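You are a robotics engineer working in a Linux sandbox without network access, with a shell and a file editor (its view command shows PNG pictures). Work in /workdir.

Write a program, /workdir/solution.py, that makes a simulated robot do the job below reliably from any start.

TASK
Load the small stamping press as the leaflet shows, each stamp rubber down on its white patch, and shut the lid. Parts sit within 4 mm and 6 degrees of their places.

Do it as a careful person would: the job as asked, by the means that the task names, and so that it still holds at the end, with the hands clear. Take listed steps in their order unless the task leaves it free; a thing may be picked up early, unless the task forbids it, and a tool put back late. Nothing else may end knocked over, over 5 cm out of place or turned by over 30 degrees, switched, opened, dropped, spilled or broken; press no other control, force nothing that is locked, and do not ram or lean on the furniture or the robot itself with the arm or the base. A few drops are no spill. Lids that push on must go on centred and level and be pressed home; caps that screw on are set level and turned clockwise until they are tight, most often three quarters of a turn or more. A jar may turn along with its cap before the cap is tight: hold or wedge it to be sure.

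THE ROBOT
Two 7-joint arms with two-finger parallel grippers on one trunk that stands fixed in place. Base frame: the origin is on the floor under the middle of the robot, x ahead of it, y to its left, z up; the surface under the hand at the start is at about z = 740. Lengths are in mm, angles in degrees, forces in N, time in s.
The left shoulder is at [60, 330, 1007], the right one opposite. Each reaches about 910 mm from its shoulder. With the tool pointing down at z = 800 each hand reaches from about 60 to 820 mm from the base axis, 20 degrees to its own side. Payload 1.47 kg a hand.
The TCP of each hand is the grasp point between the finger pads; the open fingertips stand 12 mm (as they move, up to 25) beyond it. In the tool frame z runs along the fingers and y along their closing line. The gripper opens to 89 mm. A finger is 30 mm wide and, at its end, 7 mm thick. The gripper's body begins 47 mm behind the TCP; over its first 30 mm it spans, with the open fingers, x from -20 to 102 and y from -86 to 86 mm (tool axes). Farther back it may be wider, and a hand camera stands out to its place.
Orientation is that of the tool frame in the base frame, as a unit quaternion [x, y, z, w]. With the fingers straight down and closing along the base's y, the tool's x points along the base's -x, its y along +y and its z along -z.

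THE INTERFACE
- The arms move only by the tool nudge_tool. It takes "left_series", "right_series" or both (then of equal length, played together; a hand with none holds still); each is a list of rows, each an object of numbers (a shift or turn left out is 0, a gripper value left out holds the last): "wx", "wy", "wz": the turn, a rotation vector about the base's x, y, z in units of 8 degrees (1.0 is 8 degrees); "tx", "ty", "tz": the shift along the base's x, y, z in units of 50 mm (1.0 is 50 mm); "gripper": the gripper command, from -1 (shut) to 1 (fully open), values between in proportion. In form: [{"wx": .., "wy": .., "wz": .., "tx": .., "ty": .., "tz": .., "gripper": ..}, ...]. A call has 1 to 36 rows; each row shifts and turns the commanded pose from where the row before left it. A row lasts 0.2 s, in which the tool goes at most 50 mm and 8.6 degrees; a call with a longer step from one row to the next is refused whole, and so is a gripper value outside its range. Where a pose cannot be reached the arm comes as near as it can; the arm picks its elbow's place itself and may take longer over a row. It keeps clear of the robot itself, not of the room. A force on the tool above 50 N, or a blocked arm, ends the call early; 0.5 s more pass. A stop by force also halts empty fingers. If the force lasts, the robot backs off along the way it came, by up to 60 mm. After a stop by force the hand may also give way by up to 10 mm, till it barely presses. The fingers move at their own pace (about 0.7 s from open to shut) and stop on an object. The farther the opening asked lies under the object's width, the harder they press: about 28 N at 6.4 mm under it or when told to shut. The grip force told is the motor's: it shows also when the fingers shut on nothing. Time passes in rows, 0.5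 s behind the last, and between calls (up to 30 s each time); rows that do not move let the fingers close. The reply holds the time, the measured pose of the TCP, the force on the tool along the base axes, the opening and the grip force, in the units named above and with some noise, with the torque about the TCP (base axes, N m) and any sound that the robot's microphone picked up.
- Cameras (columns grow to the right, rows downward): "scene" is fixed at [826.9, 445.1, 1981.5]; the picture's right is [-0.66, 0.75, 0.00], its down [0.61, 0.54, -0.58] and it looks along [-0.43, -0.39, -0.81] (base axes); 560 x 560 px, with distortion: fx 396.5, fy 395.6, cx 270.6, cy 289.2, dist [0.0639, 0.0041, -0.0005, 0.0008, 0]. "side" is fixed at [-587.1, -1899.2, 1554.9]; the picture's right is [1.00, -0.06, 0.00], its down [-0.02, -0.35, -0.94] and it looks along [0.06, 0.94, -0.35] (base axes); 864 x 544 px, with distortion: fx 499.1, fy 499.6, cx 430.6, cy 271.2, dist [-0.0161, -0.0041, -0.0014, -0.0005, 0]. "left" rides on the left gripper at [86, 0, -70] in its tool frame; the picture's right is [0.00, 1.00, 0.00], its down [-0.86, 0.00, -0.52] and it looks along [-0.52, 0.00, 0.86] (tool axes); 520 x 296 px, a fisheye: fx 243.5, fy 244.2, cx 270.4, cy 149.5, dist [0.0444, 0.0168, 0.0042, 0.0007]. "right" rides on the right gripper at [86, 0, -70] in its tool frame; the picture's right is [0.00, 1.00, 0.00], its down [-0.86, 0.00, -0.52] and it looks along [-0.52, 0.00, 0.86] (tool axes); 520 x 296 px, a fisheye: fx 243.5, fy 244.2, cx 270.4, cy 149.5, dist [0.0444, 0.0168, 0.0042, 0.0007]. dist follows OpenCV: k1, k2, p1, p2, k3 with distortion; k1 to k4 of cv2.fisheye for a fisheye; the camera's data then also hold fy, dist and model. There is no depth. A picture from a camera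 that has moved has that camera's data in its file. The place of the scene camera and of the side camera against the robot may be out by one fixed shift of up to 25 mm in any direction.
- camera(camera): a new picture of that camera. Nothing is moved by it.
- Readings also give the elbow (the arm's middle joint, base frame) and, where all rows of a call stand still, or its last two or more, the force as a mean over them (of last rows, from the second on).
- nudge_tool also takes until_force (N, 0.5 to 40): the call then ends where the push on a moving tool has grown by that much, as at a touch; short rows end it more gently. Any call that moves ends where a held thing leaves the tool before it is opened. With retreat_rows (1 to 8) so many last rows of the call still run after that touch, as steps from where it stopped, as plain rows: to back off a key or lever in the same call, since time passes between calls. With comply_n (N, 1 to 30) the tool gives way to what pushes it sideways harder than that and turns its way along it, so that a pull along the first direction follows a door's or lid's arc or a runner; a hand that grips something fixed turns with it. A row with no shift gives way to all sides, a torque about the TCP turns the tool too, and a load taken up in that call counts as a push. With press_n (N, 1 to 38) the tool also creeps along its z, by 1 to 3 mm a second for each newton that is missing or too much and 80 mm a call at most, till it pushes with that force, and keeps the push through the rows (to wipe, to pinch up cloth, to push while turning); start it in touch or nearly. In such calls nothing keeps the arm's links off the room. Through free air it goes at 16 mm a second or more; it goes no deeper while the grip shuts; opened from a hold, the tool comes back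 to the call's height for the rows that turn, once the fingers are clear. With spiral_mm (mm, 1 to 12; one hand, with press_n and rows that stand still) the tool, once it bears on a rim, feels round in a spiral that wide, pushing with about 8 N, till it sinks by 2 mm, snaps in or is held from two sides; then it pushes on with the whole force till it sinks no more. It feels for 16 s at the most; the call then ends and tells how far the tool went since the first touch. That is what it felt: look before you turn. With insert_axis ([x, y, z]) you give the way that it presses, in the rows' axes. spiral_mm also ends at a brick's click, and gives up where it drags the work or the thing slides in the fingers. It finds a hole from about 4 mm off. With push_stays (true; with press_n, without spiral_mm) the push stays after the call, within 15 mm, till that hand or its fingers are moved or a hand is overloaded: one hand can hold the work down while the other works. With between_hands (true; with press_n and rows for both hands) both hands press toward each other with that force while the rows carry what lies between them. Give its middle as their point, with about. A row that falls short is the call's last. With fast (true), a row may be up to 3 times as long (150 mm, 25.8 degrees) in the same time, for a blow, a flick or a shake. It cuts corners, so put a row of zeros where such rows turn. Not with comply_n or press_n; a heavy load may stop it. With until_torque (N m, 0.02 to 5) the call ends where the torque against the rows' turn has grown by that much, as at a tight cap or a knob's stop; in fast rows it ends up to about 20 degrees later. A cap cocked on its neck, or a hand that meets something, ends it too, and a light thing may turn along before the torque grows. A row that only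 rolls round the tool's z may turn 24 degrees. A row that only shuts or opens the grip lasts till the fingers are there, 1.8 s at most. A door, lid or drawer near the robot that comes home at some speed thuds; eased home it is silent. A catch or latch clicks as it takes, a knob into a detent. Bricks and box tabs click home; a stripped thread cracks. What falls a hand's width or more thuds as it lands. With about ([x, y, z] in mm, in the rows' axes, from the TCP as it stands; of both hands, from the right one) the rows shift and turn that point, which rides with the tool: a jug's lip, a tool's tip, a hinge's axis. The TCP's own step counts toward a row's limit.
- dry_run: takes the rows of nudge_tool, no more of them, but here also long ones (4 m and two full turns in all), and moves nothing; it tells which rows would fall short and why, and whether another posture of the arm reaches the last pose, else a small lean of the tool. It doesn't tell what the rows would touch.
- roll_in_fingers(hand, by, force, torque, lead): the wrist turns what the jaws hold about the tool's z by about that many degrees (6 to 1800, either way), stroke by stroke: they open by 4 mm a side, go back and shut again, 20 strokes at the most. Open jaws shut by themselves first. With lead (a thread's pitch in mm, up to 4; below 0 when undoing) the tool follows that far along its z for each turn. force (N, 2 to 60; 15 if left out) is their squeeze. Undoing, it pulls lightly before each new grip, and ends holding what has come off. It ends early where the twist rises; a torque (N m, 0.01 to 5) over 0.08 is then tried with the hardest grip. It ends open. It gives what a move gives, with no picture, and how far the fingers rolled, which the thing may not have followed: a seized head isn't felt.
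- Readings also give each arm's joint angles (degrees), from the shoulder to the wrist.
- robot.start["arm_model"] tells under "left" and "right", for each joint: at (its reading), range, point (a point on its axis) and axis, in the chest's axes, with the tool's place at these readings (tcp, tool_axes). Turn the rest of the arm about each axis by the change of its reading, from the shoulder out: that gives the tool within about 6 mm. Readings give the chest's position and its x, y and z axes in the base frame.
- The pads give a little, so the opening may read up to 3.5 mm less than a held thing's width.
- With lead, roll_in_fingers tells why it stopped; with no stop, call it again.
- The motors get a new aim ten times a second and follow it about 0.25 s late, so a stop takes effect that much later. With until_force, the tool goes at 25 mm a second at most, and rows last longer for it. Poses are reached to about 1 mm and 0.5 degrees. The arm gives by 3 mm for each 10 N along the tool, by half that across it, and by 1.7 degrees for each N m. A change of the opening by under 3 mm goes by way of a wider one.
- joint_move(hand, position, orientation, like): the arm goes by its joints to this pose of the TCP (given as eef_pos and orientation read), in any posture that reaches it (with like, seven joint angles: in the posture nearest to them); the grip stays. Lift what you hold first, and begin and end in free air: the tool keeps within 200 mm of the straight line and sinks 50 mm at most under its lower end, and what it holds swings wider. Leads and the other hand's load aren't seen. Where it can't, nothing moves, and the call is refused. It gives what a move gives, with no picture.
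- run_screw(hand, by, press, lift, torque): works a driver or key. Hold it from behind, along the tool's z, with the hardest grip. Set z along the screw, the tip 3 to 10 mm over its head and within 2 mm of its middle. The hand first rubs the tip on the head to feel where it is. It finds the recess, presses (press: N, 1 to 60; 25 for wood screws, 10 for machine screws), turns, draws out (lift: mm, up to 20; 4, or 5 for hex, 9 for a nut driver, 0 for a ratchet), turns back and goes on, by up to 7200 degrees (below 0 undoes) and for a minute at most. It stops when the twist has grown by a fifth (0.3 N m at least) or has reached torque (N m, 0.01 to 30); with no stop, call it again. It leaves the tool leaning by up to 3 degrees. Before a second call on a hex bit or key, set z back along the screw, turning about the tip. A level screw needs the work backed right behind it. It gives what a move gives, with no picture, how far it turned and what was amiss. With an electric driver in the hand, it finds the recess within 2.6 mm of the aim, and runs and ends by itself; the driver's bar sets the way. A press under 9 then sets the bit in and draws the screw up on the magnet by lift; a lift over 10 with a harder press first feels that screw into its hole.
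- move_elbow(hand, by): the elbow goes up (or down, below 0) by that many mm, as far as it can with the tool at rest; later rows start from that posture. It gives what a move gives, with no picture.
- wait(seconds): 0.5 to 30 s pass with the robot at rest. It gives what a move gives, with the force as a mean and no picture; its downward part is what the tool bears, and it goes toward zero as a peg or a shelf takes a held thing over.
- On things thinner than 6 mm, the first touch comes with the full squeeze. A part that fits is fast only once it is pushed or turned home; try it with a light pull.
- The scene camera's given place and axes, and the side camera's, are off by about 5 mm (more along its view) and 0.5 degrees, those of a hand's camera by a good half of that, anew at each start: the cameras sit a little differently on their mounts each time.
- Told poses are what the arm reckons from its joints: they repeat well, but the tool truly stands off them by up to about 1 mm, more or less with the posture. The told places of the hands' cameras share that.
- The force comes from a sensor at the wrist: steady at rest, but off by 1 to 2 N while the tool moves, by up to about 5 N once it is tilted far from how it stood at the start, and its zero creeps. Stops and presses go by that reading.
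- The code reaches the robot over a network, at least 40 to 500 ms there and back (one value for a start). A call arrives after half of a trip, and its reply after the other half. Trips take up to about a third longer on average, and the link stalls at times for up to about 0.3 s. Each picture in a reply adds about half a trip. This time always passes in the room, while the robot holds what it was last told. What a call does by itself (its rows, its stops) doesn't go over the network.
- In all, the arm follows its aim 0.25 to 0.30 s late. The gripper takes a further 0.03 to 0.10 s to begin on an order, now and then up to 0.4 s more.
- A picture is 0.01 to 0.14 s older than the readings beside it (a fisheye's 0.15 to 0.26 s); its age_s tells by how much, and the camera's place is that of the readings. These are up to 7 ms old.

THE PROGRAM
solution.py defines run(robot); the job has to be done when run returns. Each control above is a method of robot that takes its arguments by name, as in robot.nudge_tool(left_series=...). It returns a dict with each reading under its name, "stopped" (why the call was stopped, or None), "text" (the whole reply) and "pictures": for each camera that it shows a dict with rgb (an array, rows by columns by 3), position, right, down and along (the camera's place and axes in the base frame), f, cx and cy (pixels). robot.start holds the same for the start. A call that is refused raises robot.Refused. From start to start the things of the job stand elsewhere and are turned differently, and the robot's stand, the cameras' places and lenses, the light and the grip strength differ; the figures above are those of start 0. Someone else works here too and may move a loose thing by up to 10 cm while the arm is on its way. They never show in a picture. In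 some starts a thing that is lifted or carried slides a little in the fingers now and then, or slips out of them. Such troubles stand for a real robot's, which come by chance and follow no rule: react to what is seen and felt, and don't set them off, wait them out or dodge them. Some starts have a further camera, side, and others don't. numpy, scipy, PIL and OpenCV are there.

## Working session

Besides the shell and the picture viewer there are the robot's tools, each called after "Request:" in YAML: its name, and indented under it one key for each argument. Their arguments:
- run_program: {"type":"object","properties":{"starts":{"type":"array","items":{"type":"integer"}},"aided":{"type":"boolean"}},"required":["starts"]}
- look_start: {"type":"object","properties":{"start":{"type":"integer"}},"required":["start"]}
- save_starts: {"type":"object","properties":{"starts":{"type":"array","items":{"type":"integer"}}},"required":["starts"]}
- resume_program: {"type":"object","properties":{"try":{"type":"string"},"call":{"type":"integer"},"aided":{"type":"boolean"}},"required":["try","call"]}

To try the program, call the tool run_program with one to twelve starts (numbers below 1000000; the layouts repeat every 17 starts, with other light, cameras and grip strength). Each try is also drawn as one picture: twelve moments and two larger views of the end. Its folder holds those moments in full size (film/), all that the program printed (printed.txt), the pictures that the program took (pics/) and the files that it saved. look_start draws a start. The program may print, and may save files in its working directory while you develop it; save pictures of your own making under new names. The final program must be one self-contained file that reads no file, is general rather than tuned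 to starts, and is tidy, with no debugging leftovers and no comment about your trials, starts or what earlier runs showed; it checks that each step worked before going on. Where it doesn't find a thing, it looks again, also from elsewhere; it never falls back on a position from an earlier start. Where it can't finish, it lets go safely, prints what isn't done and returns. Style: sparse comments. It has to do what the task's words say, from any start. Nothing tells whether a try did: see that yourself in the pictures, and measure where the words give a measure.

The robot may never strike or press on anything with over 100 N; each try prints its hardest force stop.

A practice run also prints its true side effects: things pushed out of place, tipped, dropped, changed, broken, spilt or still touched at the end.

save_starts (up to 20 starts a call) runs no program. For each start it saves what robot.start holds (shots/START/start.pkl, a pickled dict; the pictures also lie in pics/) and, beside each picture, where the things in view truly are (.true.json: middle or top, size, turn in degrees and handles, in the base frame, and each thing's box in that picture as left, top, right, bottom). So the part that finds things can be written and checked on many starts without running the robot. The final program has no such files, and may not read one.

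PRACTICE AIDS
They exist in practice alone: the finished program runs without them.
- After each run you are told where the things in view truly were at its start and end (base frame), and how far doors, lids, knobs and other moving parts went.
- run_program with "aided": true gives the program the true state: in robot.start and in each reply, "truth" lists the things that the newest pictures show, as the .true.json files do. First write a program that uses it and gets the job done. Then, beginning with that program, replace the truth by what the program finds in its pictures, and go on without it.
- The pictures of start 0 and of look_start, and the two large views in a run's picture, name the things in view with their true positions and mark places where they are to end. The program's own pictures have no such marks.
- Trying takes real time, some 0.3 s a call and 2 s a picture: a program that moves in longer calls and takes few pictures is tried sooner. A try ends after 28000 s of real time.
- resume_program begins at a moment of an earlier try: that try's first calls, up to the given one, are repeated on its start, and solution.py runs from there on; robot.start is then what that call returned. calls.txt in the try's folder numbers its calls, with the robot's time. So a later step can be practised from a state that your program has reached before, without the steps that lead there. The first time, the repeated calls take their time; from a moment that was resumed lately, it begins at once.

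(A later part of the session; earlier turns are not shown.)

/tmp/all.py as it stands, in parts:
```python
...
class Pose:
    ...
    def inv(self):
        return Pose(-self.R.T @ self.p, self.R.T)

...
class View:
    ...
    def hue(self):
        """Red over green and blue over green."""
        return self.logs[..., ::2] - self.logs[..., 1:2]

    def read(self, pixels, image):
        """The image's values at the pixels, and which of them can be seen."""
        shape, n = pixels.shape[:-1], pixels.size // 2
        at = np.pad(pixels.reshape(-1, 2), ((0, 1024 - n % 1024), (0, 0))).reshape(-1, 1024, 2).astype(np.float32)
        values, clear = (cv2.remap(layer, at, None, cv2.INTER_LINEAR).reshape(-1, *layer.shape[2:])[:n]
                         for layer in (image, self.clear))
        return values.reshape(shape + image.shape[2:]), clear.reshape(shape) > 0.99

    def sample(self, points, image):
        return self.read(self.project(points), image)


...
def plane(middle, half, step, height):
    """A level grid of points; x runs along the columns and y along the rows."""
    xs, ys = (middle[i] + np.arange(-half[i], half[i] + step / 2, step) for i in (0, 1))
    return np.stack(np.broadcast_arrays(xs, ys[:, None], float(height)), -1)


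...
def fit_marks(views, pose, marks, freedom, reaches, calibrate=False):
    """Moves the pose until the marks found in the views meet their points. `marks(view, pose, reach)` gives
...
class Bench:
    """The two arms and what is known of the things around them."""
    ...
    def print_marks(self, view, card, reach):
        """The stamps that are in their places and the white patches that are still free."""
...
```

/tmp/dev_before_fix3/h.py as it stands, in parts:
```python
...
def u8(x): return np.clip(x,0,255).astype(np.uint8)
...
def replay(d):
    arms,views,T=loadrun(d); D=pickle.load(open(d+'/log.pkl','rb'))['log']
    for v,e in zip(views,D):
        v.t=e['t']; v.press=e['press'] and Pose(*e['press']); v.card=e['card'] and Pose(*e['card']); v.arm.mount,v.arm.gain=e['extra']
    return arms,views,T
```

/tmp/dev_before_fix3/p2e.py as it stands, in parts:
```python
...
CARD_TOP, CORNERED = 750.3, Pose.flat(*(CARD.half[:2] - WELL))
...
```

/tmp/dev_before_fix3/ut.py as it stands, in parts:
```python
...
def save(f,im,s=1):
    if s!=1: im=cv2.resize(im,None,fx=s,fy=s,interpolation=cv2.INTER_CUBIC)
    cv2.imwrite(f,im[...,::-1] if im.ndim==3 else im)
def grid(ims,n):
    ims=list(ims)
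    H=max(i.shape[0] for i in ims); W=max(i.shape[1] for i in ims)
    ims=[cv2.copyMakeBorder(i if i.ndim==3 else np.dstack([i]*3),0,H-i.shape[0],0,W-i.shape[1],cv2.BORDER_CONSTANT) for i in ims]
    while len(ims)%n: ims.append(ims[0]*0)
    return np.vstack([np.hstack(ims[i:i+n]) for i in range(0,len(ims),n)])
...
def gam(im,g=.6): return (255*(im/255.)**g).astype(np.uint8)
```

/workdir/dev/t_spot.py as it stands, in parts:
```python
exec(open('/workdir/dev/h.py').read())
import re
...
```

```bash
cd /workdir; cat > /tmp/a.py <<'E'
exec(open('/workdir/dev/h.py').read())
arms,views,T=replay('runs/072_start269')
vs=[v for v in views if v.t>335]
print([(round(v.t),v.tag) for v in vs])
save('/tmp/o.png',grid([gam(u8(v.rgb),.8) for v in vs],2))
E
cat dev/ut.py; python3 /tmp/a.py
```

```text
import sys,json,glob,os,cv2,numpy as np
sys.path.insert(0,'/workdir/dev')
from base import Cam
def load(f):
    d=json.load(open(f[:-4]+'.json')); d['rgb']=cv2.imread(f)[...,::-1].copy(); return Cam(d)
def save(f,im,s=1):
    if s!=1: im=cv2.resize(im,None,fx=s,fy=s,interpolation=cv2.INTER_CUBIC)
    cv2.imwrite(f,im[...,::-1] if im.ndim==3 else im)
def grid(ims,n):
    ims=list(ims)
    H=max(i.shape[0] for i in ims); W=max(i.shape[1] for i in ims)
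    ims=[cv2.copyMakeBorder(i if i.ndim==3 else np.dstack([i]*3),0,H-i.shape[0],0,W-i.shape[1],cv2.BORDER_CONSTANT) for i in ims]
    while len(ims)%n: ims.append(ims[0]*0)
    return np.vstack([np.hstack(ims[i:i+n]) for i in range(0,len(ims),n)])
def ruled(im,x0,y1,res,step=10,lab=20):
    im=im.copy(); H,W=im.shape[:2]; ov=im.copy()
    for x in np.arange(np.ceil(x0/step)*step,x0+W*res,step):
        u=int(round((x-x0)/res-.5)); cv2.line(ov,(u,0),(u,H),(255,255,0),1)
    for y in np.arange(np.floor(y1/step)*step,y1-H*res,-step):
        v=int(round((y1-y)/res-.5)); cv2.line(ov,(0,v),(W,v),(255,255,0),1)
    im=cv2.addWeighted(im,.8,ov,.2,0)
    for x in np.arange(np.ceil(x0/lab)*lab,x0+W*res,lab):
        cv2.putText(im,'%d'%x,(int((x-x0)/res)-8,12),0,.4,(255,255,0),1)
    for y in np.arange(np.floor(y1/lab)*lab,y1-H*res,-lab):
        cv2.putText(im,'%d'%y,(0,int((y1-y)/res)+4),0,.4,(255,255,0),1)
    return im
def gam(im,g=.6): return (255*(im/255.)**g).astype(np.uint8)
[(341, 'look_over'), (373, 'look_over'), (405, 'look_over'), (436, 'look_over'), (466, 'look_over')]
```

View /tmp/o.png

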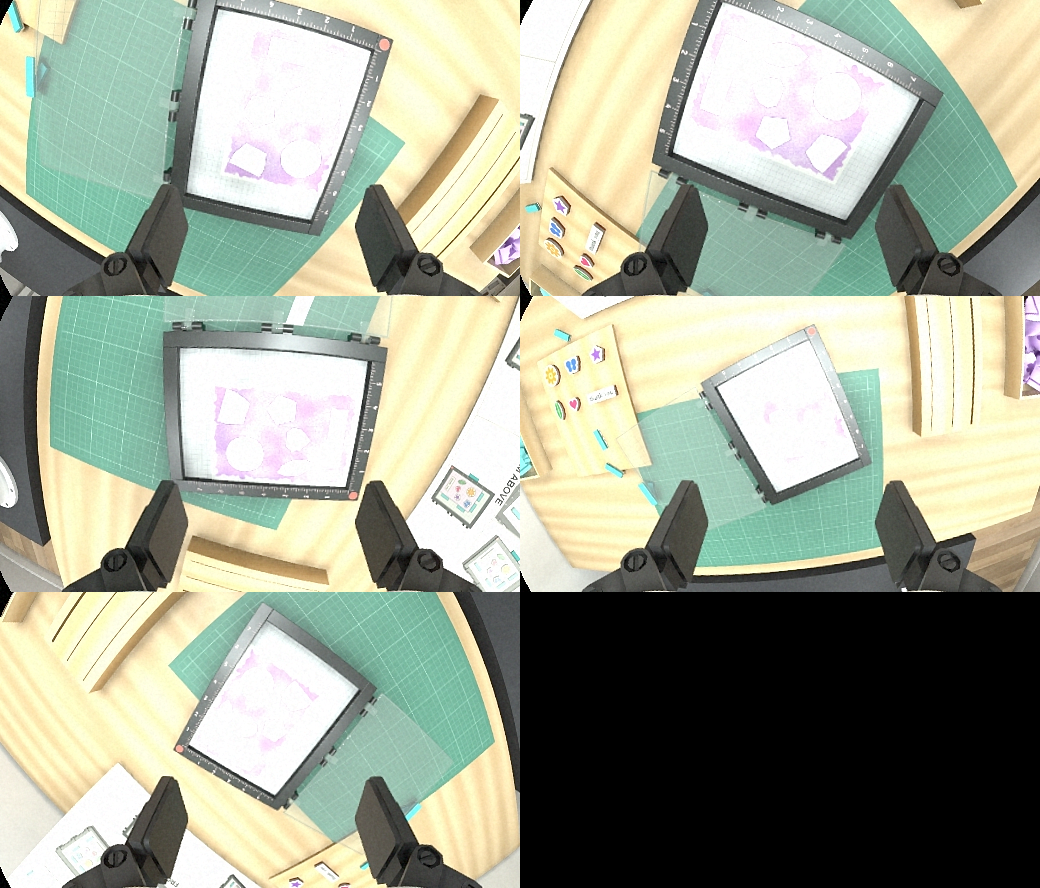

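```bash
cd /workdir; cat dev/p2e.py | head -60; cat > /tmp/a.py <<'E'
exec(open('/workdir/dev/h.py').read())
arms,views,T=replay('runs/072_start269')
vs=[v for v in views if v.t>335]
b=Bench.__new__(Bench); b.placed={}; b.card=None
print(vs[0].arm.gain)
ims=[]
for v in vs:
    b.press=v.press
    pose,share=fit_marks([v],b.press@CORNERED,b.print_marks,(10,10,0,0,0,6),(10,6,3,2))
    c=b.press.inv@pose
    print(v.t,c.p-CORNERED.p,c.yaw,share,[(len(m[0]),m[-1]) for m in b.print_marks(v,pose,2)], v.rgb.mean())
    pts=b.press@plane((0,0),(80,104),0.5,CARD_TOP)
    ims.append(u8(v.sample(pts,v.rgb)[0])); ims.append(u8(v.sample(pts,v.hue.min(-1))[0]*1000+100))
save('/tmp/o.png',grid(ims[::2]+ims[1::2],5))
print([t for t in vs[-1].truth if 'card' in t['name']])
E
python3 /tmp/a.py
```

```text
# ---------------------------------------------------------------- where the small parts go and how they are held

CARD_TOP, CORNERED = 750.3, Pose.flat(*(CARD.half[:2] - WELL))
HINGE, LID_TOP, OPEN, RAISED = vec(96, 0, 759), 766.0, 178.0, 45.0
TAB, TAB_HALF = vec(-194, 0, 2.8), (7, 24, 4)


@dataclass(eq=False)
class Place:
    """Where a part belongs, measured from the middle of the card."""
    kind: Kind
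    pose: Pose


PLACES = [Place(kind, Pose.flat(x, y, CARD_TOP + (3 if kind is MAGNET else 4), yaw)) for kind, x, y, yaw in (
    (MAGNET, -26, 87, 0), (MAGNET, 29, 87, 0), (MAGNET, 63, 45, 90), (MAGNET, 63, -45, 90),
    (STAR, 31.3, 3.7, 0), (BUTTERFLY, 29.4, 55.3, -15), (DAISY, -21.8, 42.4, 0),
    (GREETING, 2.2, -58.3, 0), (LEAF, -35.2, -15.9, 20), (HEART, -0.9, -16.3, 0))]
KINDS = list(dict.fromkeys(place.kind for place in PLACES))


class Column:
    """The room in and under a convex body."""

    def __init__(self, corners):
        self.sides, self.top = ConvexHull(corners[:, :2]).equations, corners[:, 2].max()

    def beside(self, points):
        return (points[..., :2] @ self.sides[:, :2].T + self.sides[:, 2]).max(-1)

    def distance(self, points):
        return np.maximum(self.beside(points), points[..., 2] - self.top).min()


@cache
def finger_points(opening):
    rings = [(x, y * thick, up) for up, thick in ((0, 7), (5, 7), (11, 13), (18, 13), (30, 16))
             for x in range(-15, 16, 3) for y in (0, 0.5, 1)]
    return np.array([(x, s * (opening / 2 + y), tip_reach(opening) - up) for x, y, up in rings for s in (-1, 1)])


def lowest_corner(R, opening):
    """The point between the fingertips' lowest corners, in the tool frame."""
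    return np.r_[-np.sign(R[2, :2].round(1)) * (15, opening / 2 + 7), tip_reach(opening)]


@dataclass
class Grip:
    tool: Pose
    width: float
    cost: float


@dataclass(eq=False)
class Part:
    kind: Kind
    pose: Pose
    score: float = 1.0
[1.07 1.   0.98]
341.1 [ 0.54  2.75 -0.  ] 0.14103641927357283 0.38699690402476783 [(6, np.int64(43)), (55, np.int64(56)), (47, np.int64(60)), (18, np.int64(87)), (0, np.int64(42)), (0, np.int64(35))] 176.56668
372.6 [0.17 2.14 0.  ] 0.05775001604636878 0.6006191950464397 [(43, np.int64(43)), (55, np.int64(56)), (35, np.int64(60)), (34, np.int64(87)), (13, np.int64(42)), (15, np.int64(35))] 173.28017
405.2 [0.27 2.46 0.  ] 0.20612934633666602 0.6749226006191951 [(27, np.int64(43)), (54, np.int64(56)), (49, np.int64(60)), (30, np.int64(87)), (30, np.int64(42)), (32, np.int64(35))] 179.27402
436.4 [-0.26  1.39  0.  ] 1.0832444394623886 0.08668730650154799 [(13, np.int64(43)), (5, np.int64(56)), (10, np.int64(60)), (0, np.int64(87)), (0, np.int64(42)), (0, np.int64(35))] 192.15225
466.4 [0.12 3.13 0.  ] 0.050020962474221074 0.21671826625386997 [(16, np.int64(43)), (22, np.int64(56)), (21, np.int64(60)), (4, np.int64(87)), (10, np.int64(42)), (0, np.int64(35))] 182.4831
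[{'name': 'lilac card panel', 'centre': [538.0, -73.0, 750.0], 'size': [114.0, 162.0, 1.0], 'yaw': 106.0, 'tilt': 0, 'foot_top_z': [749.0, 750.0]}]
```

View /tmp/o.png

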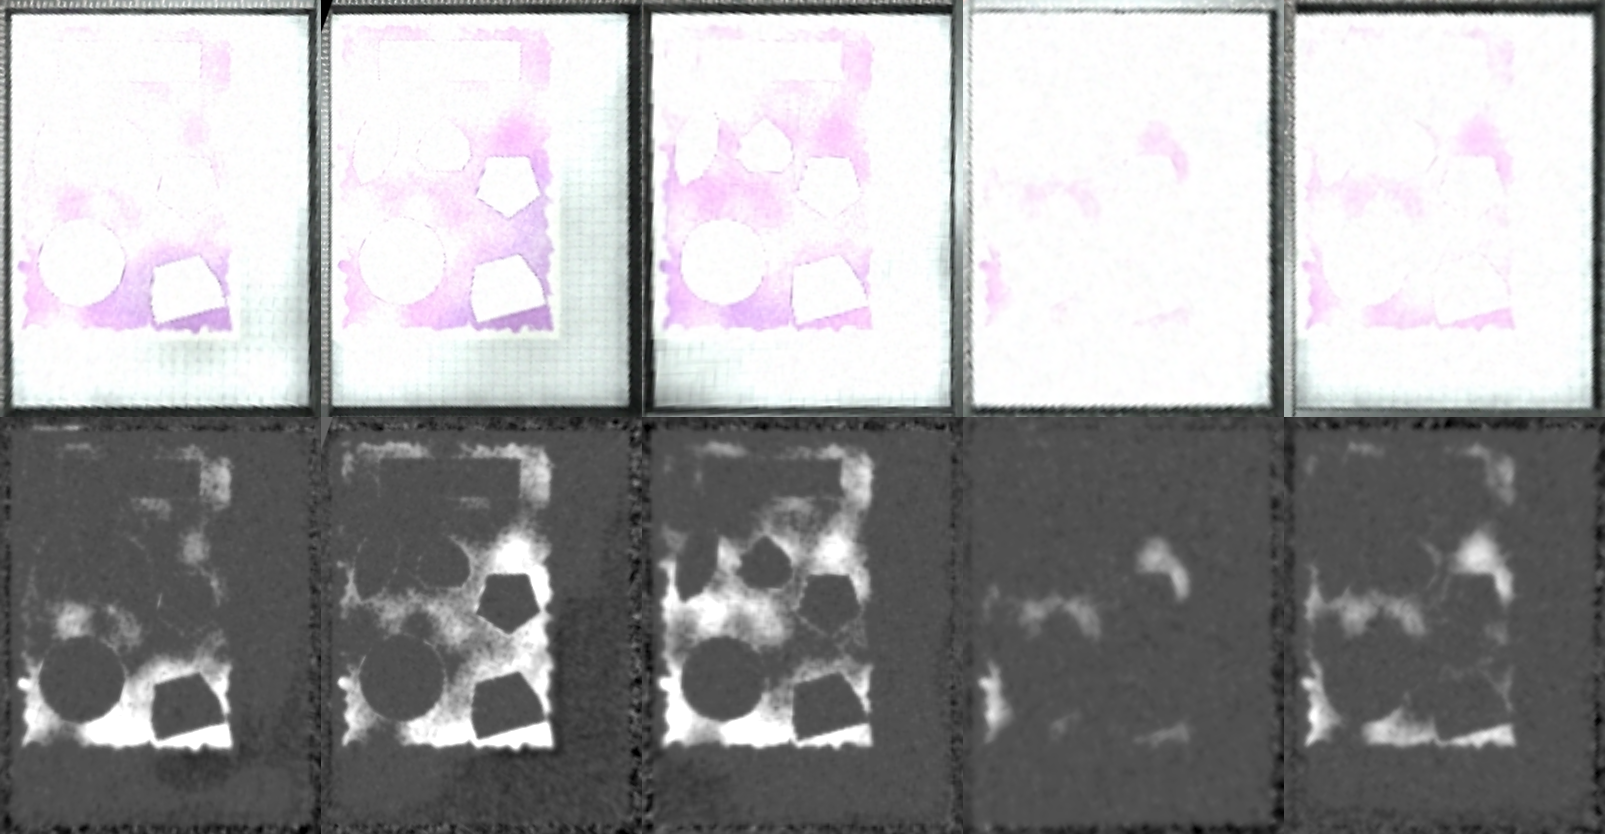

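```bash
cd /workdir; cat dev/p3c.py
```

```text
# ---------------------------------------------------------------- the magnets and stamps

class Parts:
    def __init__(self, bench, lid):
        self.bench, self.lid = bench, lid
        self.known, self.placed, self.mistaken, self.last_seen = [], bench.placed, [], {}
        for view in bench.overview:
            if view.arm is bench.left:
                self.spot(view, view.onto(view.centre, TABLE), 320)
        self.board = np.median([part.pose.p for part in self.known if part.kind is not MAGNET] or [np.zeros(3)], 0)
        pointed = [part for part in self.known if part.kind in (HEART, BUTTERFLY)]
        if pointed:
            self.last_seen = dict.fromkeys(KINDS, max(pointed, key=lambda p: p.score).pose)
        for part in self.known:
            part.pose = self.as_before(part.kind, part.pose)
        TRACE("known", bench.left, [(p.kind.name[2:7], round(p.score, 2), *p.pose.p[:2].round().tolist()) for p in self.known])

    # what lies where

    def as_before(self, kind, pose):
        """Of the poses that look the same, the one that keeps a stamp's top side."""
        return kind.like(pose, self.last_seen.get(kind, pose))

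    def loose(self, kind=None):
        return [part for part in self.known if part not in self.placed.values() and kind in (None, part.kind)]

    def goal(self, place):
        return self.bench.press @ self.bench.card @ place.pose

    def aside(self, place):
        """A magnet comes down this far beside its place, so as not to land on the card, and then slides up to it."""
        return self.bench.press.R @ np.abs(place.pose.R[:, 1]) * 3 * (place.kind is MAGNET)

    def in_well(self, point):
        return (np.abs(self.bench.press.inv @ point)[:2] < FRAME).all()

    def from_lid(self, points):
        return np.min([Column(box.corners()).beside(points) for box in self.bench.lid_boxes(OPEN)], 0)

    def covered(self, part, margin=2.0):
        return not part.on_lid and self.from_lid(part.corners()).min() < margin

    def columns(self, without=None):
        """What the fingers have to keep clear of."""
        press = self.bench.press
        boxes = [Box(press @ Pose.flat(*(side * (FRAME + WELL) / 2), RIM - 8), (*np.where(side, 8, FRAME), 8))
                 for side in np.r_[np.eye(2), -np.eye(2)]]
        boxes += [self.bench.room["tray"], *(self.bench.lid_boxes(OPEN) if self.bench.lid_angle == OPEN else ())]
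        return [Column(thing.corners()) for thing in boxes + self.known if thing and thing is not without]

    def look_alike(self, kind, points):
        """Whether the points meet the leaflet's pictures, the napkins or the lid's teal tab."""
        tab = self.bench.lid_boxes(self.bench.lid_angle)[1] if kind is MAGNET else None
        boxes = self.bench.room["leaflet"], self.bench.room["tray"], tab
        return any(box.distance(points).min() < 2 for box in boxes if box)

    def spot(self, view, near, radius):
        """Notes the missing parts that the view shows."""
        near = np.r_[near[:2], TABLE + 8]
        for kind in dict.fromkeys(place.kind for place in PLACES if place not in self.placed):
            for score, pose in kind.spot(view, near, radius)[:10]:
                if self.look_alike(kind, np.linspace(pose.p + 4 * Z, view.camera().p, 150)):
                    continue
                if any(k is kind and np.linalg.norm(pose.p - p) < 12 for k, p in self.mistaken):
                    continue
                rivals = [part for part in self.known if part.pose.gap(pose)[0] < 16]
                if all(score > part.score for part in rivals):
                    self.known = [part for part in self.known if part not in rivals]
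                    self.known.append(Part(kind, self.as_before(kind, pose), score))
        for kind in KINDS:
            for part in sorted(self.loose(kind), key=lambda p: -p.score)[6 if kind is MAGNET else 2:]:
                self.known.remove(part)

    def look_around(self, point, turn=180):
        view = self.bench.look_over(point, turn, 260)
        if view is not None:
            self.spot(view, point, 230)
            TRACE("around", view.arm, point[:2], [(p.kind.name[2:7], round(p.score, 2), *p.pose.p[:2].round().tolist()) for p in self.loose() if p.score < 1])

    def close_views(self, part, turn):
        """Two pictures from either side of the part."""
        point, options = part.pose.p, []
        for rank, arm in enumerate(self.bench.arms_for(point)):
            for lean, flip in itertools.product((0, 20, 35), (0, 180)):
                if not options or min(option[0] for option in options) > 2 * rank + lean / 20:
                    R = outward(arm, point, lean) @ rot(Z, part.pose.yaw + turn + flip) @ DOWN
                    tools = [Pose(point + R @ vec(-22, side, -75), R) for side in (-45, 45)]
                    tools = [tool + Z * max(0, RIM + 14 - (tool @ finger_points(89))[:, 2].min()) for tool in tools]
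                    plan = arm.plan(tools, 89)
                    if plan:
                        options.append((plan[0] + 2 * rank + lean / 20, arm, plan[1], tools))
        if not options:
            return None
        _, arm, q, tools = min(options, key=lambda option: option[0])
        arm.travel(tools[0], q)
        first = arm.look()
        arm.follow(tools[1])
        return [first, arm.look()]

    def inspect(self, part):
        """Measures the part and its neighbours from close by; forgets what is not there."""
        for turn in (0, 50, -70):
            views, tray = self.close_views(part, turn), self.bench.room["tray"]
            if views and self.in_well(part.pose.p):
                self.bench.track_press(views[1])
            if views and tray and tray.distance(part.pose.p) < 50:
                self.bench.room["tray"] = fit_tray(views, [tray.pose])
            found = views and locate(views, part.kind, part.pose, 30)
            TRACE("inspect", views and views[0].arm, part.kind.name, found and (found[0].p, round(found[0].yaw), found[0].R[2], round(found[1], 2)))
            if found:
                break
        if not found or self.look_alike(part.kind, found[0].p) or any(
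                other.pose.gap(found[0])[0] < 6 for other in self.placed.values() if other is not part):
            self.known.remove(part)
            return False
        part.blocked = part.blocked if part.pose.gap(found[0])[0] < 5 else ()
        part.pose, part.score = levelled(found[0]), 1.0
        for other in self.loose():
            if other is not part and other.score < 1 and other.pose.gap(part.pose)[0] < 65:
                found = locate(views, other.kind, other.pose, 15)
                if found and found[0].gap(part.pose)[0] > 6:
                    other.pose, other.score = levelled(found[0]), 1.0
                elif other.score < 0.7:
                    self.known.remove(other)
        return True

    def find(self, kind):
        """A loose part of that kind, freshly measured."""
        def promise(part):
            return part.score >= 0.65, not self.covered(part, 20), self.in_well(part.pose.p), part.score

        rounds = [self.bench.press.p]
        rounds += [vec(x, y, 0) for x, y in ((620, 220), (580, 430), (420, 280), (720, 60), (430, 20))]
        spots, self.mistaken = [*rounds, "lid", vec(740, 380, 0), vec(560, -220, 0), "again", *rounds], []
        for step in range(40):
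            if self.loose(kind):
                part = max(self.loose(kind), key=promise)
                likely = part.score > 0.65
                if self.inspect(part):
                    return part
                self.mistaken.append((kind, part.pose.p))
                if likely:
                    self.look_around(part.pose.p)
            elif not spots:
                break
            elif not isinstance(spot := spots.pop(0), str):
                self.look_around(spot, 180 if step % 2 else 110)
            elif spot == "lid":
                self.uncover()
            else:
                self.mistaken = []
        raise Trouble(f"{kind.name} is not to be found")

    @cached_property
    def bare(self):
        """The edge of the stamps' board hardly shows, so all around the stamps is left out."""
        points = plane((530, 150), (250, 350), 5, TABLE)
        off_board = np.linalg.norm(points - self.board, axis=-1) > 240
        return points[off_board & np.any([plain(view, points) for view in self.bench.overview], 0)]

    def clearings(self, near):
        """Free spots of the bench, the nearest first."""
        room = [Column(box.corners()) for box in self.bench.room.values() if box] + self.columns()
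        gaps = [column.beside(self.bare) for column in room] + [self.from_lid(self.bare) - 10]
        spots = self.bare[np.min(gaps, 0) > 50]
        spots = spots[np.argsort(np.linalg.norm((spots - near)[:, :2], axis=1))]
        for _ in range(14):
            if len(spots):
                yield spots[0]
                spots = spots[np.linalg.norm(spots - spots[0], axis=1) > 70]

    # moving one part

    def plan(self, part, goals, grips=None):
        """The handiest way to bring the part to one of the goals, or None. The fingers swing wide as they let go."""
        columns, options, best = self.columns(part), [], (np.inf, None)
        around = [column for column in columns if not part.on_lid or column.top > part.pose.p[2] + 4]
        for grip in grips or part.grips():
            fingers, take = finger_points(grip.width + 5), part.pose @ grip.tool
            spare = min([9] + [column.distance(take @ fingers) for column in around])
            risk = 15 * part.risk(take @ fingers)
            for goal in goals if spare > -0.5 else ():
                gap, swing = (min([9] + [column.distance(goal @ grip.tool @ points) for column in columns])
                              for points in (fingers, finger_points(grip.width + 14)))
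                if gap > 0:
                    cost = (grip.cost + risk + max(0, 5 - spare) / 2 + max(0, 2 - gap) + max(0, 1 - swing)
                            + abs(part.pose.gap(goal)[1]) / 360)
                    opening = grip.width + 5 + np.clip(2 * spare - 3, 0, 0 if part.blocked else 4)
                    options.append((cost, grip, goal, opening))
        for cost, grip, goal, opening in sorted(options, key=lambda option: option[0]):
            if cost > best[0] - 0.3:
                break
            take, put, height = part.pose @ grip.tool, goal @ grip.tool, self.carry_height(part.pose.p, goal.p)
            for rank, arm in enumerate(self.bench.arms_for(part.pose.p)):
                plan = arm.plan([take + Z * 40, take, *carried(take, put, grip, height), put, put + Z * 45], opening)
                if plan and cost + plan[0] + rank < best[0]:
                    best = cost + plan[0] + rank, Move(arm, plan[1], grip, goal, opening, height)
        return best[1]

    def carry_height(self, start, end):
        """As low as the way allows."""
        tall = [box for box in self.bench.room.values() if box and box.top > LID_TOP + 6]
        for height in (max(783, start[2] + 15), 835):
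            way = np.linspace(np.r_[start[:2], height], np.r_[end[:2], height], 30)
            if all(d.min() >= min(42, d[0] - 2, d[-1] - 2) for d in (box.distance(way) for box in tall)):
                return height
        return 900

    @staticmethod
    def refit(view, part):
        """The part's pose in one picture, or None if it is not about where it was."""
        pose, share = fit_marks([view], part.pose, part.kind.marks, (4, 4, 0, 0, 0, 4), (5, 3, 2))
        TRACE("refit", view.arm, part.kind.name, share, *part.pose.gap(pose))
        return pose if share > 0.5 else None

    def pick(self, part, move):
        """Returns the tool's pose at the grip."""
        arm, grip, take = move.arm, move.grip, part.pose @ move.grip.tool
        arm.grip(move.opening)
        arm.travel(take + Z * 40, move.q)
        view = arm.look()
        with_press = self.in_well(part.pose.p) and self.bench.track_press(view)
        pose = self.refit(view, part)
        part.doubted = not part.doubted and (pose is None or part.pose.gap(pose)[0] > 3.5)
        if part.doubted:
            raise Miss(f"{part.kind.name} is no longer there")
        if with_press and pose:
            take = pose @ grip.tool
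        arm.follow(take + Z * 20, speed=60)
        arm.trim(take + Z * 20)
        if arm.follow(take + Z * 9, speed=12, guard=2) or arm.touch(-Z * 18, speed=5) is not None:
            floor = arm.pose.p[2] + part.kind.tip_gap - take.p[2]
        else:
            floor = 0.0
        TRACE("down", arm, floor, grip.width, move.opening, grip.cost)
        if floor < 4.5:
            take += Z * min(max(floor, -1.5), floor / 2 + 1)
            arm.follow(take, speed=15)
            if -4.5 < arm.grip(0) - grip.width < 2.5:
                arm.loaded = True
                TRACE("held", arm)
                return take
            arm.grip(move.opening)
        part.blocked += (take @ finger_points(move.opening),)
        arm.follow(arm.aim + Z * 45, speed=60)
        raise Miss(f"the fingers got no hold of {part.kind.name}")

    def hold_check(self, part, move, stop):
        arm = move.arm
        if stop or arm.opening < move.grip.width - 5:
            TRACE("lost", arm, stop)
            last = arm.pose @ move.grip.tool.inv
            part.pose = Pose.flat(*last.p[:2], TABLE + 8, last.yaw)
            self.last_seen[part.kind], arm.loaded = part.pose, arm.opening >= move.grip.width - 5
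            arm.let_go()
            raise Miss(f"{part.kind.name} slipped from the fingers")

    def release(self, part, arm):
        """Lets go from a little higher where the fingers' swing then passes over a neighbour."""
        swung = arm.pose @ finger_points(round(arm.opening) + 15)
        others = [Column(other.corners()) for other in self.placed.values()]
        rise = next((up for up in range(5) if all(other.distance(swung + Z * up) > 0.5 for other in others)), 0)
        TRACE("release", arm, part.kind.name, rise)
        if rise:
            arm.follow(arm.aim + Z * rise, speed=20)
        arm.grip(arm.opening + 5)
        arm.loaded = False
        arm.follow(arm.aim + Z * 12, speed=20)
        arm.follow(arm.aim + Z * 38, speed=100)

    def set_down(self, part, move, put, unsure, aside=0.0):
        """Lets the part go where it touches down; a magnet is pressed on first, or it may cling askew.
        Returns False, still holding the part, if it touches much too early."""
        arm = move.arm
        if arm.follow(put + aside + Z * unsure, speed=15, guard=2) and arm.opening > move.grip.width - 5:
            return False
        for force in (1.5, 2.5, 3.5):
            arm.touch(Z * (put.p[2] - 5 - arm.aim.p[2]), speed=3, force=force)
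            if arm.pose.p[2] < put.p[2] + 1.2:
                break
        TRACE("landed", arm, arm.force)
        if np.any(aside):
            arm.follow(arm.aim + (put.p - arm.aim.p) * (1, 1, 0), speed=3, guard=2)
            TRACE("slid up", arm, arm.pose.p - put.p, arm.force)
            arm.bear_down(1.5)
        TRACE("put", arm, arm.pose.p - put.p, arm.force)
        self.hold_check(part, move, None)
        part.pose, part.blocked = Pose(arm.pose.p, put.R) @ move.grip.tool.inv, ()
        self.last_seen[part.kind] = part.pose
        self.release(part, arm)
        return True

    def shift(self, part, move, aside=0.0):
        """Within the well, one picture places both the part and the press, so that its errors cancel.
        A magnet that is nearly there is slid, since it may lift the grid sheet with it."""
        arm, grip, in_press = move.arm, move.grip, self.in_well(move.goal.p)
        relative, brought = self.bench.press.inv @ move.goal, not self.in_well(part.pose.p)
        take, put = self.pick(part, move), move.goal @ grip.tool
        if part.kind is MAGNET and not brought and np.abs(part.pose.gap(move.goal)).max() < 10:
            level = self.bench.press @ relative @ grip.tool
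            if self.set_down(part, move, level + Z * (take.p[2] - level.p[2]), 0.5, aside):
                part.pose.p[2] = move.goal.p[2]
                return
        lifted, hover = carried(take, put, grip, move.height)
        self.hold_check(part, move, arm.follow(take + Z * 8, speed=20, guard=15))
        self.hold_check(part, move, arm.follow(lifted, hover, speed=120))
        free = True
        if in_press:
            if brought:
                free = self.bench.track_press(arm.look()) and move.goal.gap(self.bench.press @ relative)[0] < 15
            TRACE("hover", arm, free)
            put = self.bench.press @ relative @ grip.tool
        if free:
            self.hold_check(part, move, arm.follow(put + aside + Z * 20, speed=40))
            arm.trim(put + aside + Z * 20)
            if self.set_down(part, move, put, 6 if in_press else 14, aside):
                part.pose.p[2] = move.goal.p[2] if in_press else part.pose.p[2]
                return
        self.hold_check(part, move, arm.follow(hover, lifted, speed=120))
        if not self.set_down(part, move, take, 6):
            arm.let_go()
        self.bench.see_press()
        raise Miss(f"the place for {part.kind.name} was not free")

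    # moving parts out of awkward places

    def set_aside(self, part, near, suits=lambda moved: True):
        for spot in self.clearings(near):
            lying = rot(Z, part.pose.yaw) @ rot(X, 90 * np.sign(part.pose.R[2, 1]) * part.on_side)
            goals = [Pose(spot + Z * (6 if part.on_side else 4), rot(Z, turn) @ lying) for turn in (0, 90, -90)]
            move = self.plan(part, goals, part.grips(by_the_end=True))
            if move and suits(move.goal):
                self.shift(part, move)
                return True
        return False

    def topple(self, part):
        """Tips a magnet that lies on its side so far that it falls flat when let go."""
        side = np.sign(part.pose.R[2, 1])
        for spot in self.clearings(part.pose.p):
            goals = [Pose(spot + Z * 7.5, rot(Z, yaw) @ rot(X, side * 35)) for yaw in range(0, 360, 45)]
            move = not part.blocked and self.plan(part, goals, [part.grip(90 + 90 * side, 0, -10)])
            if move:
                self.shift(part, move)
                part.pose = Pose.flat(*part.pose.p[:2], part.pose.p[2] - 3.5, part.pose.yaw)
                return True
        return self.set_aside(part, vec(480, 250, 0))

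    def drag(self, part):
        """Draws a magnet that cannot be gripped nearer and away from what hems it in."""
        def freedom(shift):
            corners = part.corners() + shift
            gaps = [box.distance(corners).min() for box in self.bench.room.values() if box]
            gaps += [column.beside(corners).min() for column in self.columns(part)]
            return min(60, *gaps) - np.linalg.norm(corners[0] - self.bench.arms_for(corners[0])[0].chain.shoulder) / 2

        shift, press = max((rot(Z, turn) @ X * 35 for turn in range(0, 360, 30)), key=freedom), self.bench.press
        self.bench.slide(press.inv @ part.pose.p, part.corners()[:, 2].max(), press.R.T @ shift)
        part.pose += shift

    def uncover(self):
        """Moves away what lies under the open lid."""
        hidden = [part.pose.p for part in self.loose() if self.covered(part, 30)]
        point = np.mean(hidden or [self.bench.lid_boxes(OPEN)[1].pose.p], 0)
        with suppress(Miss), self.lid.raised(point):
            self.mistaken = []
            self.look_around(point)
            self.look_around(self.bench.lid_frame(OPEN) @ (0.75 * TAB), 150)
            for _ in range(10):
                hidden = [part for part in self.loose() if self.covered(part, 30)]
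                if not hidden:
                    break
                part = max(hidden, key=lambda p: (-len(p.blocked), p.score))
                with suppress(Miss):
                    if self.inspect(part) and self.covered(part, 30) and not self.set_aside(part, part.pose.p):
                        self.known.remove(part)
                        self.mistaken.append((part.kind, part.pose.p))

    # the places

    def sits(self, part, place, within):
        """Measured both from the card and from the press."""
        card, goal = self.bench.press @ self.bench.card, self.goal(place)
        distance, turn = np.abs([true.gap(part.kind.like(part.pose, true))
                                 for true in (card @ place.pose, self.bench.press @ CORNERED @ place.pose)]).max(0)
        over_card = Box(card + Z * CARD_TOP, (*CARD.half[:2], 20))
        overlap = -over_card.distance(part.corners()).min() if part.kind is MAGNET else 0
        TRACE("sits", None, part.kind.name, distance, turn, part.pose.p[2] - goal.p[2], overlap)
        return (distance < within and turn < 1.5 * within and overlap < 1.8
                and not part.tilted and abs(part.pose.p[2] - goal.p[2]) < 3)

    def check(self, view, part, place, within):
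        """Looks from close by unless the one picture leaves room to spare."""
        pose = self.refit(view, part)
        part.pose = pose or part.pose
        if pose and self.sits(part, place, within - 0.6):
            return True
        return self.inspect(part) and self.sits(part, place, within)

    def fill(self, place):
        for attempt in range(12):
            try:
                part = self.find(place.kind)
                turns = (0, 180) if place.kind is MAGNET else (0,)
                goals = [self.goal(place) @ Pose.flat(0, 0, 0, turn) for turn in turns]
                awkward = self.covered(part) or part.on_side or part.tilted or part.blocked
                move = not awkward and self.plan(part, goals)
                if move:
                    self.shift(part, move, self.aside(place))
                    view = move.arm.look()
                    self.bench.track_press(view)
                    if self.check(view, part, place, min(2.7 + 0.15 * attempt, 3.3)):
                        self.placed[place] = part
                        return
                elif not self.covered(part) and (self.topple(part) if part.on_side else self.relay(part, goals)):
                    continue
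                elif self.covered(part, 30):
                    self.uncover()
                elif part.kind is MAGNET:
                    self.drag(part)
            except Miss:
                TRACE("miss", None, str(sys.exc_info()[1]))
                continue
        raise Trouble(f"{place.kind.name} cannot be brought to its place")

    def relay(self, part, goals):
        """Puts the part where it can be gripped anew, perhaps by the other hand."""
        def suits(pose):
            known, self.known = self.known, [other for other in self.known if other is not part]
            move, self.known = self.plan(Part(part.kind, pose), goals), known
            return move is not None

        return self.set_aside(part, vec(460, (part.pose.p[1] + goals[0].p[1]) / 2, 0), suits)

    def load(self, places):
        for within in (3.0, 3.2, 3.4, 3.7):
            for place in places:
                if place not in self.placed:
                    self.fill(place)
            view = self.bench.see_press()
            for place, part in list(self.placed.items()):
                if not self.check(view, part, place, within):
                    del self.placed[place]
            if len(self.placed) == len(places):
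                return
        raise Trouble("the parts do not stay in their places")


def run(robot):
    bench = Bench(robot)
    lid = Lid(bench)
    steps = ["opening the lid", "foam pad", "grid sheet", "card", "magnets", "stamps", "shutting the lid"]
    TRACE("start", bench)
    try:
        bench.survey()
        sheets = Sheets(bench)
        lid.turn_to(OPEN)
        steps.pop(0)
        for sheet in (PAD, GRID, CARD):
            sheets.load(sheet)
            steps.pop(0)
        parts = Parts(bench, lid)
        parts.load(PLACES[:4])
        sheets.corner_card(2.2)
        steps.pop(0)
        parts.load(PLACES)
        steps.pop(0)
        lid.turn_to(0.0)
        print("The press is loaded and shut.")
    except (Trouble, robot.Refused) as trouble:
        print(f"Not done: {', '.join(steps)} ({trouble}).")
    for arm in (bench.left, bench.right):
        with suppress(Trouble, robot.Refused):
            arm.let_go()
```

```bash
cd /workdir; awk '$1>700' runs/072_start270/trace.txt | cut -c1-200 | head -90
```

```text
702 track False 0.99 0.37 -0.01  l o17.2
702 refit a magnet 1.0 0.30 -0.26  l o17.2
702 sits a magnet 1.6 0.25 0.00 -0.86 
713 inspect a magnet [467.9 242.  746.3] -100 [-0.  1. -0.] 0.98  l o17.2
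724 refit a magnet 0.00 0.00 0.00  r o48.9
724 miss a magnet is no longer there 
736 inspect a magnet None  l o17.2
743 inspect a magnet None  l o17.2
752 inspect a magnet None  l o17.2
757 around [467.9 242. ] [('e sta', 0.89, 696.0, 134.0), ('e but', 0.93, 696.0, 199.0), ('e dai', 0.89, 696.0, 263.0), ('e hea', 0.92, 628.0, 223.0), ('e gre', 0.56, 476.0, -20.0), ('e gre', 0.56, 571
777 inspect a magnet [430.  282.9 746.3] -100 [-0.  1. -0.] 0.97  l o88.9
789 refit a magnet 1.0 0.38 0.00  r o48.9
800 down -1.3 40 49 3.1  r o48.9
802 held  r o40.0 |teal m hand[-9.4 -0.5 20. ] y90 t90
820 landed [ 0.6  0.8 -0.6]  r o40.0
820 put [ 0.4 -0.3 -2. ] [ 0.6  0.8 -0.6]  r o40.0 |teal m hand[-9.5 -0.1 19.6] y-90 t35
820 release a magnet 0  r o40.0
836 inspect a magnet [377.2 282.  743.6] -136 [-0. -0.  1.] 1.0  l o88.9
847 refit a magnet 1.0 1.1 -0.30  r o20.8
859 down 0.13 12 21 0.00  r o20.8
861 held  r o12.0 |teal m hand[ 1.   0.1 24.6] y-0 t1
870 track False 0.99 0.46 0.02  r o12.0
870 hover True  r o12.0 |teal m hand[ 1.6 -0.3 24.8] y0 t1
880 landed [0.1 0.2 0. ]  r o12.0
882 slid up [0.2 0.5 0.2] [ 0.   1.  -0.4]  r o12.0
883 put [ 0.5  0.5 -0. ] [-0.3  0.6  1.5]  r o12.0 |teal m hand[ 1.1  0.6 24.7] y-0 t0
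883 release a magnet 0  r o12.0
889 track False 0.99 0.55 0.08  r o17.2
889 refit a magnet 1.0 1.8 0.08  r o17.2
889 sits a magnet 2.1 0.12 0.00 -0.22 
894 track False 0.98 0.18 0.09  r o88.9
894 refit a magnet 1.0 2.9 -0.14  r o88.9
894 sits a magnet 2.9 0.28 0.00 -2.6 
902 track False 1.00 1.1 -0.07  r o88.9
902 inspect a magnet [ 483.6 -195.6  753.1] -98 [ 0. -0.  1.] 1.0  r o88.9
902 sits a magnet 3.5 0.22 -0.16 -3.1 
902 refit a magnet 1.0 3.5 0.56  r o88.9
902 sits a magnet 3.5 0.62 -0.10 -3.0 
909 track False 0.99 0.29 0.07  r o88.9
909 inspect a magnet [ 491.1 -141.   753.2] -97 [ 0. -0.  1.] 1.0  r o88.9
909 sits a magnet 3.2 0.23 -0.13 -2.7 
909 refit a magnet 1.0 1.3 -0.26  r o88.9
909 sits a magnet 1.4 0.52 0.00 -0.70 
909 refit a magnet 1.0 1.4 -0.30  r o88.9
909 sits a magnet 0.96 0.29 0.00 0.48 
917 track False 0.99 0.21 -0.01  r o88.9
917 inspect a magnet [ 491.3 -141.   753.1] -97 [ 0. -0.  1.] 1.0  r o88.9
924 track False 0.93 0.92 0.06  r o48.9
924 refit a magnet 0.94 1.2 0.30  r o48.9
935 down 0.06 40 49.0 2.0  r o48.9
938 held  r o40.0 |teal m hand[ 46.9 -35.8  23.5] y-1 t0 |teal m hand[ 0.9 -0.  23.8] y90 t0 |teal m hand[ 0.3 53.4 23.9] y90 t0 |teal m hand[137.9 -33.7  23.2] y-1 t0 |magnet hand[72.7 10.4 27.5] y89
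941 hover True  r o40.0 |teal m hand[ 1.2  0.6 23. ] y-90 t0
955 landed [0.2 0.2 0.1]  r o40.0
955 put [-0.6  0.1  0.2] [0.2 0.2 0.1]  r o40.0 |teal m hand[ 1.9 53.5 23.6] y-90 t0 |teal m hand[136.8 -34.5  23.9] y-1 t0 |magnet hand[71.9 10.2 27.7] y89 t0
955 release a magnet 0  r o40.0
964 track False 0.98 0.64 -0.06  r o88.9
964 miss the place for a magnet was not free 
972 track False 1.00 0.60 0.04  r o88.9
972 inspect a magnet [ 491.2 -141.7  753.1] -97 [ 0. -0.  1.] 1.0  r o88.9
979 track False 0.96 0.71 0.04  r o48.9
979 refit a magnet 0.64 0.99 0.78  r o48.9
990 down 0.15 40 49.0 2.0  r o48.9
994 held  r o40.0 |small  [  3.5  -0.  749. ] y0 t0 |teal m hand[ 0.5 -0.2 23.6] y90 t0 |teal m hand[ 0.  53.3 23.8] y90 t0 |magnet hand[71.4 11.3 27.9] y89 t0
997 hover True  r o40.0 |teal m hand[ 0.6  0.4 23.5] y-90 t0
1007 landed [-0.1  0.4  0. ]  r o40.0
1007 put [0.1 0.4 0.1] [-0.1  0.4  0. ]  r o40.0
1007 release a magnet 0  r o40.0
1016 track False 0.99 0.42 -0.07  r o88.4
1016 miss the place for a magnet was not free 
1024 track False 0.99 1.0 -0.06  r o88.4
1024 inspect a magnet [ 491.7 -142.1  752.7] -97 [ 0. -0.  1.] 1.0  r o88.4
1031 track False 0.96 0.86 0.12  r o49.7
1031 refit a magnet 0.82 1.0 0.59  r o49.7
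1042 down 0.54 40 49.0 2.0  r o49.7
1045 held  r o40.0
1048 hover True  r o40.0 |teal m hand[ 42.6 -89.   53.4] y-1 t0 |teal m hand[ 0.6  0.1 23.4] y89 t0
1062 landed [0.1 0.3 0.2]  r o40.0
1062 put [-0.8  0.1 -0.2] [0.1 0.3 0.2]  r o40.0 |lilac  hand[88.8 30.  26.3] y88 t0
1062 release a magnet 0  r o40.0
1071 track False 0.98 0.35 0.03  r o88.9
1071 miss the place for a magnet was not free 
1079 track False 0.99 1.1 -0.09  r o88.9
1079 inspect a magnet [ 491.2 -142.4  752.7] -97 [ 0. -0.  1.] 1.0  r o88.9
1086 track False 0.90 1.1 0.15  r o48.9
1086 refit a magnet 0.94 1.3 0.83  r o48.9
1096 down 0.55 40 49.0 2.0  r o48.9
1098 held  r o40.0 |teal m hand[ 1.1 -0.4 23.7] y89 t0
1102 hover True  r o40.0 |teal m hand[ 1.5  0.5 23.3] y89 t0
1116 landed [ 0.1  0.1 -0.1]  r o40.0
1116 put [-0.6 -0.3  0.2] [ 0.1  0.1 -0.1]  r o40.0 |teal m hand[ 0.5  0.7 23.7] y89 t0
```

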